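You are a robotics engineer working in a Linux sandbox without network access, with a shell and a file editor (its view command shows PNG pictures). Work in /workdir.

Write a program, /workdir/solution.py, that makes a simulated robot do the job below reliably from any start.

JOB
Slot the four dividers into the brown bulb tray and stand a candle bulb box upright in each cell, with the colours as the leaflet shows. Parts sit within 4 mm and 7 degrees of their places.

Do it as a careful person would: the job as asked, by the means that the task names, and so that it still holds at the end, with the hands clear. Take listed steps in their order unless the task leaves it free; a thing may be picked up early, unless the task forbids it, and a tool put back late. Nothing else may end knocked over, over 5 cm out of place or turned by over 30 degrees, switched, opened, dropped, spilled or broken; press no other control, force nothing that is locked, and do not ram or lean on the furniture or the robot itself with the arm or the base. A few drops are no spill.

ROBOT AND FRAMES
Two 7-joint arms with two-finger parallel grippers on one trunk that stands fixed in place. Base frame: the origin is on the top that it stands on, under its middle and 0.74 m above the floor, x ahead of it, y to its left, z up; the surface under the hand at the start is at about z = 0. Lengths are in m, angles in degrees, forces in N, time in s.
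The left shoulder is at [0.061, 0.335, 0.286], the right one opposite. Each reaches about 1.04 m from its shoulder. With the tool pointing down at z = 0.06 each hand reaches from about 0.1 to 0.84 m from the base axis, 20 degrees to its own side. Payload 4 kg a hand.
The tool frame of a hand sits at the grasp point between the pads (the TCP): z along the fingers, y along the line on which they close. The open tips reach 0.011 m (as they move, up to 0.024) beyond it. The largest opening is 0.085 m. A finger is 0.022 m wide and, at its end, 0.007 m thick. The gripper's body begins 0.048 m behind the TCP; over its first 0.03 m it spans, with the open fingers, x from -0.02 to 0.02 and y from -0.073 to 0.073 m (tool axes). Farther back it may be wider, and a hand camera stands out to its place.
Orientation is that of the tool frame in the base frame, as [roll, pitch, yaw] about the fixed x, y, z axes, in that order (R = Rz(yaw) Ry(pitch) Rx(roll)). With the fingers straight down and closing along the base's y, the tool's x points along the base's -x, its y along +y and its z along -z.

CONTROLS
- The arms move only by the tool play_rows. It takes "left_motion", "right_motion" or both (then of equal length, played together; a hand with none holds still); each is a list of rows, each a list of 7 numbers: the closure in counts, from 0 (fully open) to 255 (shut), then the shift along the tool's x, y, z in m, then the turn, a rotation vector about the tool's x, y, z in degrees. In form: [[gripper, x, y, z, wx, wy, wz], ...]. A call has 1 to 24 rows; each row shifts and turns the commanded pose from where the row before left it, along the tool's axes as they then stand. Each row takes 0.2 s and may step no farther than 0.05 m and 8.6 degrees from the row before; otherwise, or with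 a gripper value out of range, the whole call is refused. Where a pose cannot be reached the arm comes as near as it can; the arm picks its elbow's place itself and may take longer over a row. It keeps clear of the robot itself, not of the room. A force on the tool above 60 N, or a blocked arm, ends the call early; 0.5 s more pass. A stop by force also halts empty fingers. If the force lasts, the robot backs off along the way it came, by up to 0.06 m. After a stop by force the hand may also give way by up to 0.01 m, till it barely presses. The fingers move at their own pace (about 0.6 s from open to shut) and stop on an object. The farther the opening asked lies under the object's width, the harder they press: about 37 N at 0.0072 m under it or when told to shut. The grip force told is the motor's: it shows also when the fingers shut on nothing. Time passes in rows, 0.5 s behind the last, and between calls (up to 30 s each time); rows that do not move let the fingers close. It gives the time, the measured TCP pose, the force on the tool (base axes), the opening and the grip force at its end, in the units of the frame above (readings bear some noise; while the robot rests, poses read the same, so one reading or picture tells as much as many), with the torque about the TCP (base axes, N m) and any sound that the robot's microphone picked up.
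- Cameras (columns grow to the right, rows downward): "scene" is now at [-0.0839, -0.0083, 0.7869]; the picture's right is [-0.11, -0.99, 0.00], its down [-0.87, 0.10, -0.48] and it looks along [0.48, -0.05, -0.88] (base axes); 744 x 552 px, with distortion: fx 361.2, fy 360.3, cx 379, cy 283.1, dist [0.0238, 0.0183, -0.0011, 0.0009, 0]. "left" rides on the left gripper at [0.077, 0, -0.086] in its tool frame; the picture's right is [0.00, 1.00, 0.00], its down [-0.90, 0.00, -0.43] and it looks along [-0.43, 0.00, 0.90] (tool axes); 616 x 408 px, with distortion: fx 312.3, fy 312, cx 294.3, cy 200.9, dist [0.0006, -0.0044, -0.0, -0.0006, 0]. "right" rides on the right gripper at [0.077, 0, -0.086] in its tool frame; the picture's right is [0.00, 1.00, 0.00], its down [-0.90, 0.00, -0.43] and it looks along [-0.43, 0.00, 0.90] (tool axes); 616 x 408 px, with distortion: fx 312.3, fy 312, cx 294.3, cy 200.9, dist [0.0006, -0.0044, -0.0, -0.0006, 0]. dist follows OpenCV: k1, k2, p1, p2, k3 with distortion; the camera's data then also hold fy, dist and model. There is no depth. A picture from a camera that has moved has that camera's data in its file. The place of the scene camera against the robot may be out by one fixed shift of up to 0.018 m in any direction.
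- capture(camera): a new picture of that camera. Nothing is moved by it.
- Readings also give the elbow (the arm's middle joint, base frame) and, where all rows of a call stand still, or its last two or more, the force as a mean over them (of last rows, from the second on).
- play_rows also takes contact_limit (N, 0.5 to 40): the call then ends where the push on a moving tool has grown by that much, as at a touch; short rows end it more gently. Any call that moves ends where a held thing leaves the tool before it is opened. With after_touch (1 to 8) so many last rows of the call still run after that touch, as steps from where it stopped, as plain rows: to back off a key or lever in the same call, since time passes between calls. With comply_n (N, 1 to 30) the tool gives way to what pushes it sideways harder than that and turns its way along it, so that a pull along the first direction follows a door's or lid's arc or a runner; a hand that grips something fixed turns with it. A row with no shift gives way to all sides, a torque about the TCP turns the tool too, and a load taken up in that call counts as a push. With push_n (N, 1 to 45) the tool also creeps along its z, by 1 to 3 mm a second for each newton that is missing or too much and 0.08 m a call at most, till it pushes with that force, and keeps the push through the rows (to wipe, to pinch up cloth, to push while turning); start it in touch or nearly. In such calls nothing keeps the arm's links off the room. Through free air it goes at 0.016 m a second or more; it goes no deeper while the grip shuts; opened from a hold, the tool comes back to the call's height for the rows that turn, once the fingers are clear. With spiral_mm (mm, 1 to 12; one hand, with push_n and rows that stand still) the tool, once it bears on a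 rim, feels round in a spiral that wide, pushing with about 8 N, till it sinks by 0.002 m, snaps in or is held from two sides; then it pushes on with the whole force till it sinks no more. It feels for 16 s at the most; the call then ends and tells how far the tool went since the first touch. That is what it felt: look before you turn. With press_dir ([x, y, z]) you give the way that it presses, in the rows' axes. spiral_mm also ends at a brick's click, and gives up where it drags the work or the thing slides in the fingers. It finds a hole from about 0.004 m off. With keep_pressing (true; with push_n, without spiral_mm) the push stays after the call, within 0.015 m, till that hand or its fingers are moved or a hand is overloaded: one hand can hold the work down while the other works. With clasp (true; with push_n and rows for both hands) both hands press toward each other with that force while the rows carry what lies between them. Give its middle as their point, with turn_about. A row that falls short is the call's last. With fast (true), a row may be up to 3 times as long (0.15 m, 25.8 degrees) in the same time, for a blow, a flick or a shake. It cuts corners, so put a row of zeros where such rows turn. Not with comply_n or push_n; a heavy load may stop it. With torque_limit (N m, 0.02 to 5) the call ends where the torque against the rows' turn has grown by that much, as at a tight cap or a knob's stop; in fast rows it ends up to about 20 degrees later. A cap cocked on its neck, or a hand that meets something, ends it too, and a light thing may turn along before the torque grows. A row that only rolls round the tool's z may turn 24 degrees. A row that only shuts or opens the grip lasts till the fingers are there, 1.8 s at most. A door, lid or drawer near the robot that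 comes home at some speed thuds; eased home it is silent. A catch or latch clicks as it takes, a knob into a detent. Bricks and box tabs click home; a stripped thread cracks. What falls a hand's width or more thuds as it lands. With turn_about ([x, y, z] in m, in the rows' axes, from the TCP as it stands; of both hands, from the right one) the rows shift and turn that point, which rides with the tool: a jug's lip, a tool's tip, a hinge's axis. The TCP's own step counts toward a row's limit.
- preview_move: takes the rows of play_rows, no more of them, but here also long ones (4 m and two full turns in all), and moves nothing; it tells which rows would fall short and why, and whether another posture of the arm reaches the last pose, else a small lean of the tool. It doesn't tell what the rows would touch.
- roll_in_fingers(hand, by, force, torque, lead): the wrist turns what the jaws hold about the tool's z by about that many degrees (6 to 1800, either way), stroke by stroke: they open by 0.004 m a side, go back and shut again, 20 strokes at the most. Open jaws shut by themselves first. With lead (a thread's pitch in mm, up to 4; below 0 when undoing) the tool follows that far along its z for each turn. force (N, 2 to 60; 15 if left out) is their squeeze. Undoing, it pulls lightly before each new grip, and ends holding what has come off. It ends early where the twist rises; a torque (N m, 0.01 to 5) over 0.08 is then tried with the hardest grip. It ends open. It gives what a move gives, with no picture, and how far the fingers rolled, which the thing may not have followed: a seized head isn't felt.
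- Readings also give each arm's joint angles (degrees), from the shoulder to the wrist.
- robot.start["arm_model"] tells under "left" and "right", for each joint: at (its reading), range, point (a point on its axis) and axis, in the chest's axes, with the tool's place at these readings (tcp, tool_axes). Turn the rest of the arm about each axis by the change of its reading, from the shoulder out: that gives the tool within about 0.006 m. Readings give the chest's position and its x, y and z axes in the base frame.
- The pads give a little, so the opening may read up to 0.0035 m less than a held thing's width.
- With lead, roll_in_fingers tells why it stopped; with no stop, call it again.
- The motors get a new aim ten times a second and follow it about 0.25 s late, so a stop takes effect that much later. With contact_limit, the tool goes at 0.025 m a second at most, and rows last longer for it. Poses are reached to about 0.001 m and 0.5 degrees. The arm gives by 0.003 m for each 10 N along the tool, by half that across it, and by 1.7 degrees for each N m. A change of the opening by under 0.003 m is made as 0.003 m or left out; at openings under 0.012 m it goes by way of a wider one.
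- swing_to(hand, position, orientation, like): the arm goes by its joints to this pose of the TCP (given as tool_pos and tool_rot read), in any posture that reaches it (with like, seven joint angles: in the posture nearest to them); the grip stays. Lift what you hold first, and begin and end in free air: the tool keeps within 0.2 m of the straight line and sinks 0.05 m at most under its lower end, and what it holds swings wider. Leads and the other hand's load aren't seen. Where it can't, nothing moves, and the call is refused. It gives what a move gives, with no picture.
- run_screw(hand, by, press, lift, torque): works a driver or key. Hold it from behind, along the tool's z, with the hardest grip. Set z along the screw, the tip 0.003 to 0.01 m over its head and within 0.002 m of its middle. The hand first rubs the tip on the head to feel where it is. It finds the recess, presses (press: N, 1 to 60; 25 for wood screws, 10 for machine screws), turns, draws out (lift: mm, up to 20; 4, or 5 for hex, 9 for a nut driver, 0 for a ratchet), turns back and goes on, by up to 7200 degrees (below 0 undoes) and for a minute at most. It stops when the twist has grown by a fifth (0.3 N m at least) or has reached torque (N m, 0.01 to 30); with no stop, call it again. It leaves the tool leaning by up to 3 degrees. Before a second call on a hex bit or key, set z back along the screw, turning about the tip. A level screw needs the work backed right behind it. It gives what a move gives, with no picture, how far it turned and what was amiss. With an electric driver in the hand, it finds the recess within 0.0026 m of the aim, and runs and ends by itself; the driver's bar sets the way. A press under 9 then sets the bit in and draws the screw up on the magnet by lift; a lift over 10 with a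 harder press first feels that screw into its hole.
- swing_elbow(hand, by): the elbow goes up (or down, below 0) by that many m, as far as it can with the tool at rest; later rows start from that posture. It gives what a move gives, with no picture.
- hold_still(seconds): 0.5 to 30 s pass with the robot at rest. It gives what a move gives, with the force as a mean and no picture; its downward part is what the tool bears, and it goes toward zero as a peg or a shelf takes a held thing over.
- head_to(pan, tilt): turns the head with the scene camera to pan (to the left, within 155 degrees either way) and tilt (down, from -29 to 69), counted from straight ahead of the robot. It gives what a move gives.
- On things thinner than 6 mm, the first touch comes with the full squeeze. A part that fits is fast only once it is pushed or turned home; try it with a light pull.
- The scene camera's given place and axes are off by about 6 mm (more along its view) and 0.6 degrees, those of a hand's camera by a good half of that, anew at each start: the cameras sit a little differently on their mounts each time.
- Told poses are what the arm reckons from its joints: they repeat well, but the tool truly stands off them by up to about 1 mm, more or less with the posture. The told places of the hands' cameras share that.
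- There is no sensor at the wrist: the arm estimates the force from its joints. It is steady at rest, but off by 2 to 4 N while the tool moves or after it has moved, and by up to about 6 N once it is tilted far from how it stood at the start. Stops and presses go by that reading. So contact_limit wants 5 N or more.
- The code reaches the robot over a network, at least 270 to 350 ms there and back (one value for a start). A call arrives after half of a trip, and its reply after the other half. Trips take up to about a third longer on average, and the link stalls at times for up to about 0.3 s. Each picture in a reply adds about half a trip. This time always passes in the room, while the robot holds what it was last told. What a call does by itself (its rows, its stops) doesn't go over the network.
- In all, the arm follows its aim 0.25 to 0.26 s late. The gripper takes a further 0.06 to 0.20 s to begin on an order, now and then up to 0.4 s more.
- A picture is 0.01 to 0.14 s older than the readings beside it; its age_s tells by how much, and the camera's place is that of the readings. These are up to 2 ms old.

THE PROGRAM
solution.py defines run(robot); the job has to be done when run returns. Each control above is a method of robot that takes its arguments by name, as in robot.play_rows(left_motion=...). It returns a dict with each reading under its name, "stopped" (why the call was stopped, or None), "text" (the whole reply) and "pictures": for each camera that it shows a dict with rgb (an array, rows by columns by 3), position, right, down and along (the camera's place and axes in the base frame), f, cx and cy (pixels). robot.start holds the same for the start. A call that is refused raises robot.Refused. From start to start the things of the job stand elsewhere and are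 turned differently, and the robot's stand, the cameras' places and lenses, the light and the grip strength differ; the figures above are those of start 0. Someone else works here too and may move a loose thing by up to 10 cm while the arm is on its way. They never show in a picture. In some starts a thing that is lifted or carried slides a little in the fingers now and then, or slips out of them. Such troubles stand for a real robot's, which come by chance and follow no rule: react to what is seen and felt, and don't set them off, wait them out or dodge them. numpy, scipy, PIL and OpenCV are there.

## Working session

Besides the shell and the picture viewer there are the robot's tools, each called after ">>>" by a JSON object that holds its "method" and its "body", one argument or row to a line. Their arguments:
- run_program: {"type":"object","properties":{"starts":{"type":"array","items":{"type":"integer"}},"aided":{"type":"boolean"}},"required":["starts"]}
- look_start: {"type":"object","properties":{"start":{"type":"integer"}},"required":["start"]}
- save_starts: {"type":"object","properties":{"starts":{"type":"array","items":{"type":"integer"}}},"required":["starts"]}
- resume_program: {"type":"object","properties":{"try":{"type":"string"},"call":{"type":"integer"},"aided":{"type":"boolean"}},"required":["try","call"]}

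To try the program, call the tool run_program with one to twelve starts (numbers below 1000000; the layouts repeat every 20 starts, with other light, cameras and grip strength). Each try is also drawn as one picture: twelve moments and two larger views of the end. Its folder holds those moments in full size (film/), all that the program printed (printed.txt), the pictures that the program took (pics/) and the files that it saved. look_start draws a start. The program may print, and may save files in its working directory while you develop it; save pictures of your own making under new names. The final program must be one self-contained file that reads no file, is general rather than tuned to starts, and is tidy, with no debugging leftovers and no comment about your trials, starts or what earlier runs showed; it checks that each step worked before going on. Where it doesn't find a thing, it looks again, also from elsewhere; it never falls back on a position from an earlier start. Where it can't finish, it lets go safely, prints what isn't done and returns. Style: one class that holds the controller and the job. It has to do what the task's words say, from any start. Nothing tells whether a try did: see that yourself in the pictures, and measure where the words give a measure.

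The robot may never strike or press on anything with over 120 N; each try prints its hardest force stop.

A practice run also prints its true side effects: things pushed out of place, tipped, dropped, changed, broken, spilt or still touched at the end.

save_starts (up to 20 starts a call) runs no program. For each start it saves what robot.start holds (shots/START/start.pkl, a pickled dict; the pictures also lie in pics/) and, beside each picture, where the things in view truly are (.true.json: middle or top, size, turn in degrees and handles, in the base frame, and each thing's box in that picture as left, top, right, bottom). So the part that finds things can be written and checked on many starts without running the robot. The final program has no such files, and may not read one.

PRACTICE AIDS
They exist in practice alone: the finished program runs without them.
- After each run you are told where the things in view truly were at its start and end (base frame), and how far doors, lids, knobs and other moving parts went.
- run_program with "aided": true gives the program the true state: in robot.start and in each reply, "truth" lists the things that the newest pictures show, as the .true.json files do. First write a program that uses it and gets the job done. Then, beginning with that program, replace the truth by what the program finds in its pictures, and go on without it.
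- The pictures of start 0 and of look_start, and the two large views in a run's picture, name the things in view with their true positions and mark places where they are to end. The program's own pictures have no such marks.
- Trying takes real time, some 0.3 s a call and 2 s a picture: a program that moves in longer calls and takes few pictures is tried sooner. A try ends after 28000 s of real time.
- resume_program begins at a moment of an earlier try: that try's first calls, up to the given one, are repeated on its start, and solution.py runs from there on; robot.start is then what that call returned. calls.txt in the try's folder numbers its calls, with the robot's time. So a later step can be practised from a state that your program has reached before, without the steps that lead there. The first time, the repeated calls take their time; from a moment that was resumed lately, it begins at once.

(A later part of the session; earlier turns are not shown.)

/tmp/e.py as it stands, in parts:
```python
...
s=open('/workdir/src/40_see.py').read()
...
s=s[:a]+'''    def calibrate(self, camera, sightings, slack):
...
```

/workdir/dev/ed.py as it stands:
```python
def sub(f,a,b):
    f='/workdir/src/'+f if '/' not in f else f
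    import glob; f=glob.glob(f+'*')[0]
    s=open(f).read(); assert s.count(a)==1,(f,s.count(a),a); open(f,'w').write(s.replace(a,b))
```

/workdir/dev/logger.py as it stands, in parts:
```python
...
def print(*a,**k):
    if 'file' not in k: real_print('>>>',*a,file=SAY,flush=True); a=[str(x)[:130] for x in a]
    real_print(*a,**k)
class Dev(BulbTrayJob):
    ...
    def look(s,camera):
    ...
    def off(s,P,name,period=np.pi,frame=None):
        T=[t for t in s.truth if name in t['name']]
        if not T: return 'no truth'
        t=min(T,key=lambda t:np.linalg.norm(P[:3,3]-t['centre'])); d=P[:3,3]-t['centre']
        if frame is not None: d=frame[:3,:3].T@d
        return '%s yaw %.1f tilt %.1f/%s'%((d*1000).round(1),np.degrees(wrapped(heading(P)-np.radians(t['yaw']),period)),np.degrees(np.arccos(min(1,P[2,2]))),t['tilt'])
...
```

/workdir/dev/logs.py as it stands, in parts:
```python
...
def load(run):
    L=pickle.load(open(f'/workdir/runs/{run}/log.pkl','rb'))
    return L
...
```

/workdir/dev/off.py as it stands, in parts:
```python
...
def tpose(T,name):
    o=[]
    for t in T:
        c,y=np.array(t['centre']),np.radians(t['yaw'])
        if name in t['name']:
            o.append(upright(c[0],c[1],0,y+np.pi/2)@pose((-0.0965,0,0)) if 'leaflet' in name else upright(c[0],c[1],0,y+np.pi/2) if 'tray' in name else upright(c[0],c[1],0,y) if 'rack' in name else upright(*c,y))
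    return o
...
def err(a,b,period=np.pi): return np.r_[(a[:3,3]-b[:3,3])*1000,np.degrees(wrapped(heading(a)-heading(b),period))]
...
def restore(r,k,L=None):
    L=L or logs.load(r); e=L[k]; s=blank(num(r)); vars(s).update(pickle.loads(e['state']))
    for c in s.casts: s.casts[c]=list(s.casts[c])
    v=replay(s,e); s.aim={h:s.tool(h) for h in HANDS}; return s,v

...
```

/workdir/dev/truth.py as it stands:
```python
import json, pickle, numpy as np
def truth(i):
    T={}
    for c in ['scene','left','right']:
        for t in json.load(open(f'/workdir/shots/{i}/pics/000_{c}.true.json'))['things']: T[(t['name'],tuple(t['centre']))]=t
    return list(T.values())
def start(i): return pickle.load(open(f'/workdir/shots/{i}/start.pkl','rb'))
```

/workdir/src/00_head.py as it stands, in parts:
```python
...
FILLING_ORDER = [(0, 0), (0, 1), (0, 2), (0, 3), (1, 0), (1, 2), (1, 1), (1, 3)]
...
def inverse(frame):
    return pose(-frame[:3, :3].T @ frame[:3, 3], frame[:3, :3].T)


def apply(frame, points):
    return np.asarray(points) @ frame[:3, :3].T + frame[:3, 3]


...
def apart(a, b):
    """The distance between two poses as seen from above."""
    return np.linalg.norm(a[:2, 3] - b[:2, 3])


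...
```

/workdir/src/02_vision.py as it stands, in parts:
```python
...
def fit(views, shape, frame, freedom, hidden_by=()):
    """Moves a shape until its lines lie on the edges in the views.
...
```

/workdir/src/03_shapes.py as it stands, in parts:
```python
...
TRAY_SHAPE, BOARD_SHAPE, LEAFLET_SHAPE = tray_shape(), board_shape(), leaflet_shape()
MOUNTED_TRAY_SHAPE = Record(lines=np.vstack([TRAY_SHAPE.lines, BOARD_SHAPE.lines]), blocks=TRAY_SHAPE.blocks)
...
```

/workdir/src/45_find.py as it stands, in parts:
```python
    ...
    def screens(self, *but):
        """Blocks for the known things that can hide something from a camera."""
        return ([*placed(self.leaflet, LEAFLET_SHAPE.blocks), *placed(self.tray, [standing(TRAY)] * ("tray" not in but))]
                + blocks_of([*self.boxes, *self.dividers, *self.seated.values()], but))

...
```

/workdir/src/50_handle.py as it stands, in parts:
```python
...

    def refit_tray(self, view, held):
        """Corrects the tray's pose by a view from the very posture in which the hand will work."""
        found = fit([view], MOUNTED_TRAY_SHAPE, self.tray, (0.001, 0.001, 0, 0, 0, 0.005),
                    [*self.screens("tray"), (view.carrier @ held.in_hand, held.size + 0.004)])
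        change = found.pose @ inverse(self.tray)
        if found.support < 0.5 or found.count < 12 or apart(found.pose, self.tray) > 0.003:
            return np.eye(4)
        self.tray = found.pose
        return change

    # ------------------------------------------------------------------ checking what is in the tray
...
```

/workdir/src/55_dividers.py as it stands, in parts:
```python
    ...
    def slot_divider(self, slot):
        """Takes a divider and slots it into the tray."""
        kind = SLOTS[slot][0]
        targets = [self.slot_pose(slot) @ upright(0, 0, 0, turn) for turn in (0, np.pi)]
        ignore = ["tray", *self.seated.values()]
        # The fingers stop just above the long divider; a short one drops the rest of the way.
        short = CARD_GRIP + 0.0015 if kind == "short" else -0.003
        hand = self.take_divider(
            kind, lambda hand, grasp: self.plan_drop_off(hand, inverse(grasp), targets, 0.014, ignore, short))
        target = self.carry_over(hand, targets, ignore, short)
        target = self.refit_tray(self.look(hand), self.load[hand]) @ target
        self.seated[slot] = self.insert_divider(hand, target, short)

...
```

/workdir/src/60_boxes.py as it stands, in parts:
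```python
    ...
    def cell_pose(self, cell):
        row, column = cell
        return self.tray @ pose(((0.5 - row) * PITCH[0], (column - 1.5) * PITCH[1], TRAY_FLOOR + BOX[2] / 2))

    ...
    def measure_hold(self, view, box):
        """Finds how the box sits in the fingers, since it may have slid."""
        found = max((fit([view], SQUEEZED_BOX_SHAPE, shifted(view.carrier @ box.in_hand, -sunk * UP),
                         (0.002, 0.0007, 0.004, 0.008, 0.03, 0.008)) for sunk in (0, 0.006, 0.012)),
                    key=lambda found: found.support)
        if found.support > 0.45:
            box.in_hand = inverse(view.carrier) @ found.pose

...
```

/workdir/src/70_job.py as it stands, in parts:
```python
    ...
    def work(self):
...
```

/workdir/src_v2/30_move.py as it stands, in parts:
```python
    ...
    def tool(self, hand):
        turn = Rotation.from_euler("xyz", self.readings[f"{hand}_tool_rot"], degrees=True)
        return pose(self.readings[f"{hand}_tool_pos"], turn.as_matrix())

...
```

```bash
cd /workdir; cat src/60_boxes.py src/70_job.py; cat dev/logger.py dev/h_drop.py dev/build.sh dev/off.py dev/brief.sh
```

```text
    # ------------------------------------------------------------------ the boxes

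    def cell_pose(self, cell):
        row, column = cell
        return self.tray @ pose(((0.5 - row) * PITCH[0], (column - 1.5) * PITCH[1], TRAY_FLOOR + BOX[2] / 2))

    def free_turns(self, cell):
        """The turns of a box at which the fingers on its sides keep clear of the neighbouring boxes."""
        row, column = cell
        across = (1 - row, column) not in self.seated
        along = not any((row, column + side) in self.seated for side in (-1, 1))
        return [0, np.pi] * along + [np.pi / 2, -np.pi / 2] * across

    def locate_box(self, box, views):
        expected = box.pose
        self.note_boxes(views[-1])
        found = fit_box(views[-1], box.kind, expected[:3, 3], self.screens(box))
        turn = wrapped(heading(found.pose) - heading(expected), np.pi / 2)
        if found.support < 0.45 or found.filled < 0.5:
            self.forget(box)
        if found.support < 0.45 or found.filled < 0.5 or apart(found.pose, expected) > (0.02, 0.004)[len(views) - 1]:
            raise Trouble(f"the {box.kind} box is no longer where it was")
        start = upright(*found.pose[:3, 3], heading(expected) + turn)
        box.pose = fit(views, BOX_SHAPE, start, (0.001, 0.001, 0, 0, 0, 0.02), self.screens(box)).pose

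    def grip_box(self, hand, box):
        """Closes the fingers until they hold the box firmly, well short of crushing it."""
        for attempt in range(4):
            if attempt:
                self.grip(hand, BOX[0] + 0.006)
            self.grip(hand, BOX[0] - 0.0008 - self.squeeze[hand])
            force = self.readings[f"{hand}_grasp_force"]
            if force < 2 or 9.5 < force < 14.5:
                break
            self.squeeze[hand] = np.clip(self.squeeze[hand] * 12 / force, 0.0015, self.squeeze[hand] + 0.0015)
        if force < 7:
            raise Trouble(f"the fingers did not close on the {box.kind} box")

    def take_box(self, boxes, depth):
        """Takes one of the boxes by its top; gives the hand and whether it holds it straight from above."""
        choices = [(abs(lean) / 25 + 3 * (lean != 0), box, tool_down((0, 0, BOX[2] / 2 + 0.012 - depth), facing,
                                                                    np.radians(lean)) @ pose((0, 0, -0.0118)))
                   for box in boxes for facing in ALL_ROUND[::2] for lean in (0, 12, 24, 32, 40, 52, 65, -24, -40)]
        for hand in ("right", "left"):
            plan = self.plan_grasp(hand, choices, 0.056)
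            if plan:
                self.pick_up(plan, self.locate_box, self.grip_box)
                box = self.load[hand]
                box.in_hand = box.in_hand @ upright(0, 0, 0, np.arctan2(-plan.grasp[0, 1], plan.grasp[1, 1]))
                return hand, plan.grasp[2, 2] < -0.99
        return None, False

    def measure_hold(self, view, box):
        """Finds how the box sits in the fingers, since it may have slid."""
        found = max((fit([view], SQUEEZED_BOX_SHAPE, shifted(view.carrier @ box.in_hand, -sunk * UP),
                         (0.002, 0.0007, 0.004, 0.008, 0.03, 0.008)) for sunk in (0, 0.006, 0.012)),
                    key=lambda found: found.support)
        if found.support > 0.45:
            box.in_hand = inverse(view.carrier) @ found.pose

    def enter_cell(self, hand, target, sides):
        """Dips one lower corner of the box into its cell, nudges that corner out to the walls, and
        straightens the box as it goes down. Backs out and gives False if it is held up."""
        side = np.round(target[:3, :3].T @ self.tray[:3, :3] @ np.r_[sides, 0])
        corner, tilt = (side - UP) * BOX / 2, np.cross(UP, side * 0.005 / BOX)
        path = [target @ pose(corner - side * inset + (TRAY[2] - TRAY_FLOOR - depth) * UP, tilt * tilted)
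                @ pose(-corner) @ inverse(self.load[hand].in_hand)
                for inset, depth, tilted in ((0, -0.052, 0), (0, -0.036, 0), (0.0025, -0.008, 1), (0.0025, 0.002, 1),
                                             (-0.0012, 0.0045, 1), (-0.0002, 0.013, 1), (0, 0.025, 0))]
        if not (self.move(hand, *path[:3], step=0.005, contact_limit=7)
                or self.move(hand, *path[3:], step=0.002, contact_limit=10)):
            return True
        self.move_fully(hand, *[point for point in path[::-1] if point[2, 3] > self.tool(hand)[2, 3]], step=0.005)
        return False

    def stand_box(self, cell):
        """Takes a box of the cell's colour and stands it in the cell."""
        colour, turns = self.pattern[cell], self.free_turns(cell)
        depth = 0.028 if turns else 0.018
        for _ in range(3):
            self.search_bench()
            hand, straight = self.take_box([box for box in self.boxes if box.kind == colour], depth)
            if hand is None:
                raise Trouble(f"no {colour} box can be taken")
            if straight and hand == "right":
                break
            self.set_aside(hand)
        else:
            raise Trouble(f"no {colour} box can be taken from above")
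        targets = [self.cell_pose(cell) @ upright(0, 0, 0, turn) for turn in turns or ALL_ROUND[::2]]
        target = self.carry_over(hand, targets, ["tray", *self.seated.values()], 0 if turns else depth)
        row, column = cell
        inward = -1 if column == 3 else 1
        for sides in ((1 - 2 * row, inward), (1 - 2 * row, -inward), (2 * row - 1, inward), (2 * row - 1, -inward)):
            view = self.look(hand)
            self.measure_hold(view, self.load[hand])
            target = self.refit_tray(view, self.load[hand]) @ target
            if self.enter_cell(hand, target, sides):
                tips = apply(inverse(self.load[hand].in_hand), tip_reach(BOX[0]) * UP)[2]
                self.lower(hand, target, -0.003 if turns else BOX[2] / 2 - tips + 0.002)
                self.seated[cell] = self.let_go(hand, target, BOX[0] + 0.008)
                return self.check_seated(HANDS[::-1], [cell], [self.look(hand)])
        raise Trouble(f"the {colour} box does not go into its cell")

    def box_rise(self, views, cell):
        """How far a box stands above the floor of its cell, or None if it is not there."""
        box, place = self.seated[cell], self.cell_pose(cell)
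        found = max((fit(views, BOX_SHAPE, shifted(place, rise * UP), (0.0015, 0.0015, 0.005, 0, 0, 0.02),
                         self.screens(box)) for rise in (0, 0.012, 0.024)), key=lambda found: found.support)
        top = apply(found.pose, LATTICE[7::8] * (BOX - [0.008, 0.008, 0]))
        coloured = max(sample(view.colours[box.kind], project(view, top)[None]).mean() for view in views)
        if found.support < 0.3 or coloured < 0.4 or apart(found.pose, place) > 0.005:
            return None
        return found.pose[2, 3] - place[2, 3]

    def press_box(self, hands, cell, _):
        """Pushes gently with the shut fingers on the top of a box."""
        goals = [self.cell_pose(cell) @ tool_down(BOX[2] / 2 * UP, facing, lean) @ pose((0.002 - tip_reach(0)) * UP)
                 for facing in ALL_ROUND[::2] for lean in (0, 0.2)]
        hand, goal = self.reach_over_tray(hands, goals, 0)
        self.move(hand, goal, step=0.01, contact_limit=12)
        self.move_fully(hand, shifted(goal, 0.07 * UP))

    # ------------------------------------------------------------------ the job

    def set_up(self):
        """Finds the tray, calibrates the cameras on it, reads the leaflet and finds the boxes."""
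        overview, board, sheet = self.find_fixtures()
        views = self.calibrate_hand("right")
        self.leaflet = fit(views, LEAFLET_SHAPE, self.leaflet, (0.006, 0.006, 0, 0, 0, 0.02)).pose
        self.calibrate("scene", [(self.tray, board), (self.leaflet, sheet)], 1e-5)
        for view in (overview, *views):
            self.note_boxes(view)
        self.read_leaflet(overview)
        self.search_bench()
        self.calibrate_hand("left")

    def put_away(self, hand):
        """Lifts the hand clear, and sets down whatever it still holds."""
        height = self.tool(hand)[2, 3]
        if height < 0.2:
            self.move(hand, shifted(self.aim[hand], (0.2 - height) * UP), contact_limit=12)
        if self.load[hand]:
            (self.return_divider if self.opening[hand] < 2 * CARD else self.set_aside)(hand)

    def persist(self, step):
        """Does a step; after a mishap it frees the hands, looks at the bench again and goes on."""
        setbacks = Counter()
        while True:
            try:
                return step()
            except (Trouble, self.robot.Refused) as trouble:
                setbacks[len(self.seated)] += 1
                if setbacks[len(self.seated)] > 5:
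                    raise
                print(f"Trying again: {trouble}")
            with contextlib.suppress(Trouble, self.robot.Refused):
                for hand in HANDS:
                    self.put_away(hand)
                self.dividers = []
                self.unseen = np.maximum(self.unseen, 0.3)
                if self.pattern:
                    self.note_boxes(self.overview())

    def fit_dividers(self):
        """Slots in the long divider and then the short ones, checking each kind before going on."""
        for kind in DIVIDER_LENGTH:
            slots = [slot for slot in SLOTS if SLOTS[slot][0] == kind]
            for slot in slots:
                if slot not in self.seated:
                    self.slot_divider(slot)
            self.check_seated(HANDS, slots)

    def fill_cells(self):
        """Fills the back row and then the front row, and checks the full tray."""
        for cell in FILLING_ORDER:
            if cell not in self.seated:
                self.stand_box(cell)
        self.check_seated(HANDS[::-1], CELLS)

    def work(self):
        try:
            for hand in HANDS:
                self.move(hand, shifted(self.aim[hand], max(0.37 - self.aim[hand][2, 3], 0.01) * UP))
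            for step in (self.set_up, self.fit_dividers, self.fill_cells):
                self.persist(step)
            print("Done: the dividers and the boxes are in the tray.")
        except (Trouble, self.robot.Refused) as trouble:
            undone = [slot for slot in SLOTS if slot not in self.seated]
            undone += [f"box {column + 1} of the {('back', 'front')[row]} row"
                       for row, column in CELLS if (row, column) not in self.seated]
            print(f"Stopped: {trouble}. Not done: {', '.join(undone) or 'the last check'}.")
        for hand in HANDS:
            with contextlib.suppress(Trouble, self.robot.Refused):
                self.put_away(hand)
                self.park(hand)


def run(robot):
    BulbTrayJob(robot).work()


# ---- development wrapper: logs pictures, truth and steps
import pickle, time, traceback, functools, inspect
np.set_printoptions(suppress=True,linewidth=200,precision=2)
SAY=open('say.txt','w'); real_print=print
def print(*a,**k):
    if 'file' not in k: real_print('>>>',*a,file=SAY,flush=True); a=[str(x)[:130] for x in a]
    real_print(*a,**k)
class Dev(BulbTrayJob):
    log=[]; truth=[]; depth=0
    def say(s,*a): print('%6.1f'%s.readings['clock'],*a,file=SAY,flush=True)
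    def look(s,camera):
        cap=s.robot.capture; got={}
        def spy(camera): r=cap(camera=camera); got.update(r); return r
        real=s.robot; s.robot=Record(capture=spy)
        try: v=super().look(camera)
        finally: s.robot=real
        p=dict(got['pictures'][camera]); p['rgb']=cv2.imencode('.png',p['rgb'])[1]; s.truth=got.get('truth',[]); v.truth=s.truth; v.n=len(s.log)
        tag=' '.join(f.function for f in inspect.stack()[1:4] if f.function not in('wrap','look_at','overview','persist'))
        state=pickle.dumps({k:getattr(s,k) for k in ('mounts','tray','rack','leaflet','boxes','dividers','seated','load','pattern','wall','unseen','casts')})
        s.log.append(dict(tag=tag,cam=camera,pic=p,truth=s.truth,state=state,read={k:v for k,v in s.readings.items() if k not in('pictures','truth')}))
        return v
    def off(s,P,name,period=np.pi,frame=None):
        T=[t for t in s.truth if name in t['name']]
        if not T: return 'no truth'
        t=min(T,key=lambda t:np.linalg.norm(P[:3,3]-t['centre'])); d=P[:3,3]-t['centre']
        if frame is not None: d=frame[:3,:3].T@d
        return '%s yaw %.1f tilt %.1f/%s'%((d*1000).round(1),np.degrees(wrapped(heading(P)-np.radians(t['yaw']),period)),np.degrees(np.arccos(min(1,P[2,2]))),t['tilt'])
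    def calibrate_hand(s,h):
        V=super().calibrate_hand(h); s.say('cal',h,len(V),'tray',s.off(s.tray@pose((0,0,0.04)),'brown bulb tray',np.pi/2),'mount',((s.mounts[h]-CAMERA_MOUNT)[:3,3]*1000).round(1)); return V
    def read_leaflet(s,v): super().read_leaflet(v); s.say('pattern',''.join(s.pattern[c][0] for c in CELLS),'boxes',len(s.boxes))
    def search_bench(s):
        n=len(s.log); super().search_bench()
        if len(s.log)>n: s.say('searched',len(s.log)-n,'missing',dict(s.missing_boxes()),'boxes',len(s.boxes))
    def find_dividers(s,*a):
        super().find_dividers(*a); s.say('rack',s.off(s.rack@pose((0,0,.013)),'rack',np.pi/2),[(d.kind,s.off(d.pose,' divider',frame=d.pose)) for d in s.dividers])
    def pick_up(s,plan,*a):
        try: super().pick_up(plan,*a)
        finally: s.say(' pick',plan.hand,plan.thing.kind,plan.thing.pose[:2,3].round(2),'lean %.0f gap %.3f'%(np.degrees(np.arccos(-plan.grasp[2,2].clip(-1,1))),plan.gap),s.off(plan.thing.pose,plan.thing.kind+' ',np.pi/2,plan.thing.pose@plan.grasp),'F',s.readings[plan.hand+'_grasp_force'],'#',len(s.log)-1)
    def measure_hold(s,view,box):
        a=view.carrier@box.in_hand; super().measure_hold(view,box); b=view.carrier@box.in_hand
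        s.say('   hold was',s.off(a,box.kind+' c',np.pi/2,a),'now',s.off(b,box.kind+' c',np.pi/2,a),'#',view.n)
    def refit_tray(s,view,held):
        c=super().refit_tray(view,held); s.say('   tray',s.off(s.tray@pose((0,0,0.04)),'brown bulb tray',np.pi/2),'kept' if np.allclose(c,np.eye(4)) else '',*(['card',s.off(view.carrier@held.in_hand,held.kind+' d',np.pi,view.carrier@held.in_hand)] if held.kind not in COLOURS else [])); return c
    def lower(s,hand,target,*a):
        r=super().lower(hand,target,*a)
        if r>max(a[0] if a else 0,0)+0.003: s.say('   lowered to',round(r*1000,1))
        return r
    def enter_cell(s,*a):
        r=super().enter_cell(*a)
        if not r: s.say('   BLOCKED',a[2])
        return r
    def move(s,hand,*p,**o):
        r=super().move(hand,*p,**o)
        if r and (o.get('contact_limit')!=7 or 'force on the tool' not in r): s.say('   stop',r[:90],s.tool(hand)[:3,3],s.readings[hand+'_ft_force'])
        return r
    def take_reply(s,hand,reply,aim):
        h=[l for l in reply['text'].split('\n') if 'heard' in l]
        if h: s.say('HEARD',h)
        if 'left the tool' in (reply['stopped'] or ''): s.say('SLIPPED',reply['stopped'][:40],reply[hand+'_tool_pos'],'from',s.load[hand] and s.load[hand].pose[:3,3].round(3))
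        return super().take_reply(hand,reply,aim)
    def press_box(s,*a): s.say('   PRESS',a[1]); super().press_box(*a)
    def straighten_divider(s,*a): s.say('   STRAIGHTEN',a[1]); super().straighten_divider(*a)
    def divider_rise(s,views,slot):
        e=super().divider_rise(views,slot); s.say('   check',slot,e if e is None else (e*1000).round(1),s.off(s.slot_pose(slot),' divider')); return e
    def box_rise(s,views,cell):
        view=views[-1]; e=super().box_rise(views,cell); s.say('   check',cell,e if e is None else round(e*1000,1),s.off(s.cell_pose(cell),'bulb box',np.pi/2),'#',view.n); return e
#HOOKS
def run(robot):
    j=Dev(robot); t=time.process_time()
    try: j.work()
    finally: pickle.dump(j.log,open('log.pkl','wb')); print('cpu',round(time.process_time()-t),'pictures',len(j.log),'clock',j.readings['clock'])
    dropped=set(); rng=None
    def take_divider(s,kind,f):
        n=len(s.seated); hand=super().take_divider(kind,f)
        if s.rng is None: Dev.rng=np.random.default_rng(int(abs(s.tray[1,3])*1e7))
        if n in s.dropped: return hand
        s.dropped.add(n); d=s.load[hand]; r=s.rng; base=d.pose@inverse(d.in_hand); off=r.choice([-1,1])*r.uniform(0.003,0.006)*d.pose[:3,1]; h=r.uniform(0.045,0.085)
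        if r.random()<0.15:
            o=[v for a in ALL_ROUND for v in [0.16*np.array([np.cos(a),np.sin(a),0])] if s.open_bench(s.rack[:3,3]+v,0.08) and (s.rack[:3,3]+v)[1]<0.3 and (s.rack[:3,3]+v)[0]>0.24]
            if o: off=s.rack[:3,3]+o[r.integers(len(o))]-d.pose[:3,3]*[1,1,0]; s.move(hand,shifted(base,0.125*UP+off))
        s.move(hand,shifted(base,h*UP+off)); s.load[hand]=None; s.grip(hand,0.014); s.move(hand,shifted(s.aim[hand],0.08*UP)); s.look(hand)
        s.say('NOTE drop',kind,[(apply(inverse(s.rack),t['centre']).round(3).tolist(),t['tilt']) for t in s.truth if ' divider' in t['name'] and t['tilt']>3])
        raise Trouble('DROPPED')
    def find_fallen(s,*a):
        n=len(s.dividers); k=len(s.log); super().find_fallen(*a)
        if len(s.log)>k: s.say('  fallen search',len(s.log)-k,[(d.kind,round(float(d.score),2),s.off(d.pose,' divider')) for d in s.dividers[n:]])
    def locate_fallen(s,d,V):
        try: super().locate_fallen(d,V)
        finally: s.say('   locate',s.off(d.pose,' divider',frame=d.pose),'#',V[-1].n)
    def pinch(s,hand,d):
        w=np.abs(s.aim[hand][:3,1]@d.pose[:3,:3])@d.size
        try: super().pinch(hand,d)
        finally: s.say('   pinch %.4f'%w,s.opening[hand],s.readings[hand+'_grasp_force'],'tip z %.4f'%apply(s.tool(hand),tip_reach(w)*UP)[2])
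    def read_leaflet(s,v): s.pattern={}
    def fill_cells(s): s.overview()
#!/bin/bash
# usage: build.sh [dev [hookfile]]
cd /workdir
cat src/*.py > solution.py
if [ "$1" = dev ]; then
  if [ -n "$2" ]; then sed "/^#HOOKS/r $2" dev/logger.py >> solution.py; else cat dev/logger.py >> solution.py; fi
fi
python3 -m pyflakes solution.py 2>/dev/null | grep -v "redefinition of unused 'run'"; python3 -c "import ast;ast.parse(open('solution.py').read())"; wc -l solution.py
import sys; sys.path.insert(0,'/workdir/dev')
from truth import truth,start
import glob
exec(''.join(open(f).read() for f in sorted(glob.glob('/workdir/src/*.py'))))
class FakeRobot:
    class Refused(Exception): pass
    def __init__(s,st): s.start=st
def make(i):
    s=BulbTrayJob(FakeRobot(start(i))); s.readings=dict(s.readings)
    for t in truth(i):
        c,y=np.array(t['centre']),np.radians(t['yaw']); n=t['name']; kind=n.split()[0]
        if 'tray leaflet' in n: s.leaflet=upright(c[0],c[1],0,y+np.pi/2)@pose((-0.0965,0,0))
        elif 'bulb tray' in n: s.tray=upright(c[0],c[1],0,y+np.pi/2); s.wall=c[1]-0.595
        elif 'rack' in n: s.rack=upright(c[0],c[1],0,y)
        elif 'bulb box' in n: s.boxes.append(Record(kind=kind,pose=upright(*c,y),size=BOX))
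        elif ' divider' in n: s.dividers.append(Record(kind=kind,pose=upright(*c,y),size=np.array([DIVIDER_LENGTH[kind],CARD,DIVIDER_HEIGHT])))
    def swing(p):
        hand,j=p.hand,p.joints
        s.readings[hand+'_joint angles']=np.degrees(j); T=s.forward(hand,j[None])[0][0]
        s.readings[hand+'_tool_pos']=T[:3,3]; s.readings[hand+'_tool_rot']=Rotation.from_matrix(T[:3,:3]).as_euler('xyz',degrees=True); s.aim[hand]=T
    s.swing=swing
    for h in HANDS: s.park(h)
    return s
import logs
np.set_printoptions(suppress=True,linewidth=200,precision=2)
def blank(i):
    s=BulbTrayJob(FakeRobot(start(i%20))); s.readings=dict(s.readings); return s
def replay(s,e):
    s.readings=dict(e['read']); s.robot.capture=lambda camera:{'pictures':{camera:dict(e['pic'],rgb=logs.rgb(e))}}
    for h in HANDS: s.opening[h]=s.readings[h+'_grip_width']
    v=s.look(e['cam']); v.truth=e.get('truth'); v.tag=e['tag']; return v
def tpose(T,name):
    o=[]
    for t in T:
        c,y=np.array(t['centre']),np.radians(t['yaw'])
        if name in t['name']:
            o.append(upright(c[0],c[1],0,y+np.pi/2)@pose((-0.0965,0,0)) if 'leaflet' in name else upright(c[0],c[1],0,y+np.pi/2) if 'tray' in name else upright(c[0],c[1],0,y) if 'rack' in name else upright(*c,y))
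    return o
def show(v,sc=1,mask=False):
    im=np.clip(v.image,0,None)**0.8*150
    if mask: im[...,0]+=60*(v.nearness>0)
    return cv2.resize(np.clip(im,0,255).astype(np.uint8),None,fx=sc,fy=sc,interpolation=cv2.INTER_CUBIC)
def draw(im,v,frame,lines,col=(255,0,255),sc=1):
    for l in lines:
        p=(project(v,apply(frame,l[:6].reshape(2,3)))+.5)*sc-.5
        if p.min()>-5e3: cv2.line(im,np.int32(p[0]*8),np.int32(p[1]*8),col,1,cv2.LINE_AA,3)
def drawfit(im,v,f,sc=1):
    for p in f.parts:
        if p.view is v:
            for q,w,n in zip(project(v,apply(f.pose,p.points)),p.weights,p.normals):
                q=(q+.5)*sc-.5; d=n[::-1]*[1,-1]*2*sc; cv2.line(im,np.int32((q-d)*8),np.int32((q+d)*8),(int(255*(1-w)),int(255*w),0),1,cv2.LINE_AA,3)
def err(a,b,period=np.pi): return np.r_[(a[:3,3]-b[:3,3])*1000,np.degrees(wrapped(heading(a)-heading(b),period))]
RICH=['005_start0']+['007_start%d'%i for i in (1,2,3,4)]+['008_start%d'%i for i in (4,5,6,7,8,9)]
def calibrated(r):
    import pickle
    M=pickle.load(open('/workdir/v/mounts.pkl','rb')); s=blank(int(r.split('start')[1]))
    for h in HANDS: s.mounts[h]=M[r,h]
    return s,logs.load(r)
def strip(v,F,w,h,res,marks=(-0.0015,0.0015)):
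    u,vv=np.meshgrid(np.arange(-w/2,w/2,res),np.arange(h/2,-h/2,-res))
    im=cv2.remap(v.image,project(v,apply(F,np.dstack([u,vv,0*u]))).astype(np.float32),None,cv2.INTER_CUBIC)
    im=np.clip(im,0,None)**0.8*190; im=np.clip(im,0,255).astype(np.uint8)
    for g in marks:
        y=int(round((h/2-g)/res)); im[y,::6]=(0,255,255)
    return im
LEAN=['009_start%d'%i for i in list(range(10,20))+[0,1]]
def num(r): return int(r.split('start')[1])
def first_truth(r,L):
    T=list(truth(num(r)))
    for e in L:
        if e['tag'].split()[0] in ('gripped','carried'): break
        for t in e['truth']:
            if not any(u['name']==t['name'] and np.linalg.norm(np.subtract(u['centre'],t['centre']))<0.012 for u in T): T.append(t)
    return T
import pickle
def restore(r,k,L=None):
    L=L or logs.load(r); e=L[k]; s=blank(num(r)); vars(s).update(pickle.loads(e['state']))
    for c in s.casts: s.casts[c]=list(s.casts[c])
    v=replay(s,e); s.aim={h:s.tool(h) for h in HANDS}; return s,v

def fake_swing(s):
    def swing(p):
        hand,j=p.hand,p.joints
        s.readings[hand+'_joint angles']=np.degrees(j); T=s.forward(hand,j[None])[0][0]
        s.readings[hand+'_tool_pos']=T[:3,3]; s.readings[hand+'_tool_rot']=Rotation.from_matrix(T[:3,:3]).as_euler('xyz',degrees=True); s.aim[hand]=T
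    return swing
#!/bin/bash
# usage: brief.sh 013  -> unusual lines of each run
for d in /workdir/runs/$1_*; do echo "== $(basename $d) $(tail -1 $d/say.txt)"; grep -E "lowered|PRESS|STRAIGHTEN|SLIP|stop|HEARD|BLOCKED|Trying|Stopped|None|NOTE" $d/say.txt | cut -c1-${2:-150} | head -${3:-14}; done
```

```bash
cd /workdir; grep -nE "tray|check|STRAI|lowered|stop|Trying|Stopped" runs/018_start42/say.txt | tail -32 | cut -c1-190; cat dev/d2.py; cat dev/logs.py
```

```text
26: 406.0    stop stopped in row 13 (left hand): the force on the tool changed by as much as was asked; the  [0.3  0.15 0.04] [-2.0, 2.5, 3.2]
31: 448.6    tray [-0.6 -0.1 -0. ] yaw -0.2 tilt 0.0/0  card [-1.3  0.8 -0.1] yaw -0.2 tilt 0.3/0
35:>>> Trying again: DROPPED
36: 516.8    check long divider [-0.2 -0.1] [-0.6  0.9 -0. ] yaw -0.2 tilt 0.0/0
38: 548.6 SLIPPED stopped in row 6 (left hand): the held t [0.2046, 0.1145, 0.2066] from [0.2  0.12 0.06]
40:>>> Trying again: the short part slipped out of the fingers
41: 568.1    check long divider [0.1 0.1] [-0.6  0.9 -0. ] yaw -0.2 tilt 0.0/0
46: 613.0    stop stopped in row 12 (left hand): the force on the tool changed by as much as was asked; the  [0.15 0.09 0.01] [-1.3, 0.9, 4.7]
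47: 620.2    stop stopped in row 7 (left hand): the force on the tool changed by as much as was asked; the c [0.15 0.09 0.01] [0.5, 0.2, 4.2]
48: 629.2    stop stopped in row 10 (left hand): the force on the tool changed by as much as was asked; the  [0.15 0.09 0.01] [0.3, 1.4, 3.3]
51:>>> Trying again: the fingers did not close on the fallen divider
52: 665.4    check long divider [0.3 0.3] [-0.6  0.9 -0. ] yaw -0.2 tilt 0.0/0
57: 707.6    stop stopped in row 12 (left hand): the force on the tool changed by as much as was asked; the  [0.15 0.09 0.01] [0.2, -0.9, 4.4]
62: 745.9    tray [ 0.3  1.1 -0. ] yaw -0.2 tilt 0.0/0  card [-1.2  1.  -0.1] yaw -0.5 tilt 0.1/0
63: 780.0    check middle divider [0.4 0.6] [ 0.3  2.1 -0. ] yaw 89.8 tilt 0.0/0
64: 780.0    check left divider [17.8 16.6] [ 0.5  3.1 -0. ] yaw -0.2 tilt 0.0/0
65: 780.0    check right divider [0.1 0.6] [ 0.2  2.1 -0. ] yaw -0.2 tilt 0.0/0
66: 780.0    STRAIGHTEN left divider
67: 791.8    stop stopped in row 4 (left hand): the force on the tool changed by as much as was asked; the c [ 0.27 -0.06  0.1 ] [0.3, 1.9, 2.2]
68: 816.7    check middle divider [1.6 1.7] [ 0.3  2.1 -0. ] yaw -0.2 tilt 0.0/0
69: 816.7    check left divider [15.  17.3] [ 0.5  3.1 -0. ] yaw -0.2 tilt 0.0/1
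70: 816.7    check right divider [1.4 1.7] [ 0.2  2.1 -0. ] yaw -0.2 tilt 0.0/0
71: 816.7    STRAIGHTEN left divider
72: 826.8    stop stopped in row 4 (left hand): the force on the tool changed by as much as was asked; the c [ 0.32 -0.06  0.1 ] [2.3, -0.5, 4.1]
73: 851.5    check middle divider [0.3 0.5] [ 0.3  2.1 -0. ] yaw -0.2 tilt 0.0/0
74: 851.5    check left divider None [ 0.5  3.1 -0. ] yaw 2.8 tilt 0.0/3
75: 851.5    check right divider [0.3 0.6] [ 0.2  2.1 -0. ] yaw -0.2 tilt 0.0/0
76:>>> Trying again: a part in the tray is missing (left divider)
77: 874.3    check long divider [-0.1  0. ] [ 0.3  2.1 -0. ] yaw 89.8 tilt 0.0/0
79:>>> Trying again: no short divider can be taken
80: 921.5    check long divider [-1.  -0.5] [ 0.3  2.1 -0. ] yaw 89.8 tilt 0.0/0
82:>>> Stopped: no short divider can be taken. Not done: left divider, box 1 of the back row, box 2 of the back row, box 3 of the back row, box 4 of the back row, box 1 of the front row, box
exec(open('/workdir/dev/off.py').read())
import os,time
for d in sorted(glob.glob('/workdir/runs/01*')):
    r=os.path.basename(d); L=logs.load(r)
    for k,e in enumerate(L):
        if not e['tag'].startswith('find_dividers'): continue
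        s,v=restore(r,k,L); s2,v0=restore(r,k-1,L); s.look_at=lambda *a:v; t=time.time(); s.find_dividers('left',v0); t=time.time()-t
        T=[t for t in e['truth'] if 'divider' in t['name'] and 'rack' not in t['name'] and np.linalg.norm(t['centre']-s.rack[:3,3])<0.1]
        o=[]
        for dv in s.dividers:
            u=min(T,key=lambda u:np.linalg.norm(u['centre']-dv.pose[:3,3])); o.append(dv.kind[0]+u['name'][0]+' %.1f'%(1000*np.linalg.norm(u['centre']-dv.pose[:3,3])))
        print(r,k,len(T),o,'%.1fs'%t)
import pickle,cv2,numpy as np
def load(run):
    L=pickle.load(open(f'/workdir/runs/{run}/log.pkl','rb'))
    return L
def rgb(e): return cv2.imdecode(e['pic']['rgb'],1)
def sheet(ims,cols,out='/workdir/v/a.png',sc=1.0,gain=True):
    o=[]
    for i in ims:
        if gain: g=np.percentile(i,99); i=np.clip(255*(i/max(g,40))**0.8,0,255).astype(np.uint8)
        if sc!=1: i=cv2.resize(i,None,fx=sc,fy=sc,interpolation=cv2.INTER_CUBIC if sc>1 else cv2.INTER_AREA)
        o.append(i)
    H=max(i.shape[0] for i in o); W=max(i.shape[1] for i in o)
    o=[np.pad(i,((0,H-i.shape[0]),(0,W-i.shape[1]),(0,0))) for i in o]
    while len(o)%cols: o.append(o[0]*0)
    cv2.imwrite(out,np.vstack([np.hstack(o[k:k+cols]) for k in range(0,len(o),cols)])[...,::-1])
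```

```bash
cd /workdir; cat > /tmp/e1.py <<'EOF'
exec(open('/workdir/dev/ed.py').read())
sub('50','''    def refit_tray(self, view, held):
        """Corrects the tray's pose by a view from the very posture in which the hand will work."""
        found = fit([view], MOUNTED_TRAY_SHAPE, self.tray, (0.001, 0.001, 0, 0, 0, 0.005),
                    [*self.screens("tray"), (view.carrier @ held.in_hand, held.size + 0.004)])
        change = found.pose @ inverse(self.tray)
        if found.support < 0.5 or found.count < 12 or apart(found.pose, self.tray) > 0.003:
            return np.eye(4)
        self.tray = found.pose
        return change
''','''    def refit_tray(self, views):
        """Corrects the tray's pose, since it has some play on its board; gives the change."""
        held = [(self.tool(hand) @ load.in_hand, load.size + 0.004) for hand, load in self.load.items() if load]
        found = fit(views, MOUNTED_TRAY_SHAPE, self.tray, (0.001, 0.001, 0, 0, 0, 0.005), self.screens("tray") + held)
        change = found.pose @ inverse(self.tray)
        if found.support < 0.5 or found.count < 12 or apart(found.pose, self.tray) > 0.003 * len(views):
            return np.eye(4)
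        self.tray = found.pose
        return change
''')
sub('55','self.refit_tray(self.look(hand), self.load[hand])','self.refit_tray([self.look(hand)])')
sub('60','self.refit_tray(view, self.load[hand])','self.refit_tray([view])')
EOF
python3 /tmp/e1.py
cat > dev/c1.py <<'EOF'
exec(open('/workdir/dev/off.py').read())
import os
for d in sorted(glob.glob('/workdir/runs/01[38]*')):
    r=os.path.basename(d); L=logs.load(r)
    for k,e in enumerate(L):
        if not (e['tag'].startswith('tray_views') and k+1<len(L) and L[k+1]['tag'].startswith('tray_views')): continue
        if k and L[k-1]['tag'].startswith('tray_views') and r!='018_start42': continue
        s0,v0=restore(r,k,L); s,v=restore(r,k+1,L); V=[v0,v]
        T=tpose(L[k+1]['truth'],'brown bulb tray')[0]
        if len(s.seated)<4: continue
        o=[]
        for name,sh in (('mounted',MOUNTED_TRAY_SHAPE),('rim',TRAY_SHAPE)):
            f=fit(V,sh,s.tray,(0.0015,0.0015,0,0,0,0.005),s.screens('tray')); o.append('%s %s %.2f %d'%(name,err(f.pose,T)[[0,1,3]].round(1),f.support,f.count))
        print(r,k,len(s.seated),'was',err(s.tray,T)[[0,1,3]].round(1),*o)
EOF
python3 dev/c1.py
```

```text
013_start23 32 4 was [-0.3 -0.8 -0. ] mounted [-0.4 -1.  -0.1] 0.73 78 rim [-0.5 -1.2 -0. ] 0.77 50
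013_start23 78 12 was [ 0.9  0.4 -0. ] mounted [-0.1  0.2  0.2] 0.46 47 rim [-0.1  0.6 -0.1] 0.68 18
013_start24 32 4 was [ 0.2  0.2 -0.2] mounted [-0.3  0.4 -0.4] 0.63 95 rim [-0.4  0.2 -0.3] 0.72 52
013_start24 69 12 was [-0.2 -0.5 -0. ] mounted [-0.4 -0.3 -0.2] 0.50 46 rim [-1.5 -0.1 -0. ] 0.57 18
013_start25 32 4 was [ 0.2 -0.2  0.2] mounted [-0.2 -0.4  0.1] 0.63 95 rim [-0.3 -0.7  0.2] 0.76 51
013_start25 72 12 was [ 1.3 -0.4 -0.1] mounted [ 0.7 -0.4 -0.1] 0.56 47 rim [ 0.2 -0.2 -0.2] 0.62 19
013_start26 32 4 was [ 0.4  0.3 -0.2] mounted [-0.1  0.5 -0.2] 0.69 92 rim [-0.2  0.3 -0.1] 0.71 49
013_start26 69 12 was [ 2.8 -0.1 -0.2] mounted [ 2.5 -0.2 -0.4] 0.47 46 rim [ 1.3  0.3 -0.4] 0.52 18
013_start27 32 4 was [-1.5  0.9 -0.3] mounted [-1.3  0.7 -0.4] 0.65 79 rim [-1.4  0.5 -0.4] 0.75 50
013_start27 74 12 was [ 0.8 -0.3 -0. ] mounted [ 0.6 -0.5 -0.3] 0.50 43 rim [-0.1 -0.3  0. ] 0.63 17
013_start30 38 4 was [ 1.  -1.  -0.1] mounted [ 0.6 -0.4 -0.4] 0.56 93 rim [ 0.3 -0.6 -0.1] 0.77 50
013_start30 75 12 was [ 0.7  0.2 -0.4] mounted [ 1.2 -0.5 -0.5] 0.52 48 rim [ 0.6  0.2 -0.3] 0.53 21
013_start31 32 4 was [-0.4  0.2  0.3] mounted [0.3 0.2 0.2] 0.63 94 rim [0.1 0.1 0.2] 0.69 50
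013_start31 69 12 was [ 2.4 -0.6  0.1] mounted [ 1.4 -1.  -0. ] 0.49 48 rim [ 0.5 -0.4  0.3] 0.56 20
013_start34 32 4 was [-0.   0.8  0.1] mounted [-0.2  0.3 -0. ] 0.60 95 rim [-0.5  0.4 -0. ] 0.74 51
013_start34 75 12 was [ 0.3 -0.2 -0.1] mounted [-0.3 -0.2  0.1] 0.52 47 rim [-0.4 -0.1  0. ] 0.79 19
013_start35 32 4 was [-0.   1.2 -0.2] mounted [-0.4  1.6 -0.1] 0.47 94 rim [-0.6  1.2 -0.2] 0.73 50
013_start35 72 12 was [ 0.4 -0.3 -0.1] mounted [ 0.7 -0.1 -0.1] 0.48 46 rim [-0.4 -0.4  0.3] 0.59 18
013_start37 32 4 was [-0.  -0.4 -0. ] mounted [-0.6 -0.5 -0. ] 0.74 78 rim [-0.7 -0.6  0. ] 0.76 50
013_start37 75 12 was [ 1.  -0.1  0.2] mounted [ 0.8  0.2 -0.1] 0.50 46 rim [-0.4  0.2  0.2] 0.55 18
018_start42 91 4 was [ 0.3  1.1 -0.2] mounted [ 0.  -0.2 -0.2] 0.75 89 rim [ 0.  -0.5 -0.2] 0.78 55
018_start42 92 4 was [ 0.3  2.1 -0.2] mounted [ 0.4  0.7 -0.1] 0.76 88 rim [ 0.4 -0.1 -0.2] 0.78 55
018_start42 93 4 was [ 0.3  2.1 -0.2] mounted [ 0.4  0.7 -0.1] 0.73 88 rim [ 0.4 -0.2 -0.2] 0.79 55
018_start42 94 4 was [ 0.3  2.1 -0.2] mounted [ 0.2  0.9 -0.2] 0.75 89 rim [ 0.1  0.1 -0.2] 0.83 55
018_start42 95 4 was [ 0.3  2.1 -0.2] mounted [ 0.2  1.  -0.2] 0.73 88 rim [ 0.2  0.1 -0.2] 0.82 55
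018_start43 157 4 was [ 0.7 -0.4 -0.3] mounted [-0.  -0.9 -0.3] 0.66 82 rim [-0.2 -1.1 -0.3] 0.74 52
```

```bash
cd /workdir; cat > dev/c2.py <<'EOF'
exec(open('/workdir/dev/off.py').read())
import os
R={}
for d in sorted(glob.glob('/workdir/runs/013*')):
    r=os.path.basename(d); L=logs.load(r)
    for k,e in enumerate(L):
        if not e['tag'].startswith('stand_box'): continue
        s,v=restore(r,k,L)
        if not s.load['right']: continue
        b=s.load['right']; s.measure_hold(v,b)
        T=tpose(e['truth'],'brown bulb tray')
        if not T: continue
        T=T[0]; B=(v.carrier@b.in_hand)[:3,3]
        tb=min((t for t in e['truth'] if 'bulb box' in t['name']),key=lambda t:np.linalg.norm(B-t['centre'])); eb=(B-tb['centre'])*1000
        held=[(v.carrier@b.in_hand,b.size+0.004)]
        n=len(s.seated)-4; c=s.cell_pose(FILLING_ORDER[n])[:3,3]; loc=apply(inverse(s.tray),c)
        ce=lambda P:((apply(P,loc)-apply(T,loc))*1000-eb)[:2]
        row=[*ce(s.tray)]
        for name,sh in (('mounted',MOUNTED_TRAY_SHAPE),('rim',TRAY_SHAPE)):
            f=fit([v],sh,s.tray,(0.001,0.001,0,0,0,0.005),s.screens('tray')+held); row+=[*ce(f.pose),f.support,f.count]
        R.setdefault(n,[]).append(row)
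for n in sorted(R):
    A=np.array(R[n]); print(n,len(A),'mean',A.mean(0).round(1),'\n     max',np.abs(A).max(0).round(1),'min sup/count',A[:,[4,5,8,9]].min(0).round(2))
A=np.vstack(list(R.values())); print('rms',np.sqrt((A**2).mean(0)).round(2))
EOF
python3 dev/c2.py
```

```text
0 10 mean [-0.3  0.2  0.2  0.1  0.7 46.7 -0.2 -0.   0.8 17.5] 
     max [ 2.   1.5  1.5  1.2  0.8 63.   1.3  1.1  0.9 24. ] min sup/count [ 0.58 40.    0.71 11.  ]
1 10 mean [-0.8  0.1 -0.5  0.   0.7 47.2 -0.4 -0.1  0.8 15.9] 
     max [ 1.8  1.2  1.2  1.1  0.8 54.   0.9  0.9  0.9 21. ] min sup/count [ 0.71 41.    0.65 12.  ]
2 10 mean [-0.9  0.2 -0.9  0.1  0.7 49.7 -0.4 -0.1  0.8 14.1] 
     max [ 2.1  0.9  1.4  0.8  0.8 56.   1.1  0.9  0.9 16. ] min sup/count [ 0.62 37.    0.73 10.  ]
3 10 mean [-0.7  0.1 -0.8  0.1  0.7 43.  -0.2 -0.3  0.8 10.6] 
     max [ 1.1  1.   1.2  0.8  0.8 46.   0.8  0.7  0.9 13. ] min sup/count [ 0.57 34.    0.62  9.  ]
4 11 mean [-0.6 -0.5 -0.6 -0.5  0.7 53.5 -0.1 -0.4  0.7 17.5] 
     max [ 1.7  1.3  1.3  1.4  0.7 61.   1.1  1.1  0.9 22. ] min sup/count [ 0.58 42.    0.48 13.  ]
5 10 mean [ 0.7  0.1  0.5  0.2  0.6 50.  -0.1 -0.4  0.6 14.7] 
     max [ 1.8  1.   1.4  1.1  0.8 53.   1.2  1.1  0.9 16. ] min sup/count [ 0.57 45.    0.43 13.  ]
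6 14 mean [ 1.1  0.8  1.1  0.8  0.6 49.5 -0.2  0.4  0.5 13.3] 
     max [ 2.   3.8  1.8  3.5  0.7 53.   1.3  3.1  0.9 15. ] min sup/count [ 0.56 27.    0.    0.  ]
7 10 mean [ 0.9  0.2  0.9  0.3  0.6 40.6 -0.2  0.1  0.7  9.3] 
     max [ 2.   1.5  1.5  1.2  0.7 42.   1.   1.5  0.9 12. ] min sup/count [ 0.57 38.    0.36  5.  ]
rms [ 1.03  0.84  0.91  0.75  0.68 48.21  0.59  0.69  0.73 14.66]
```

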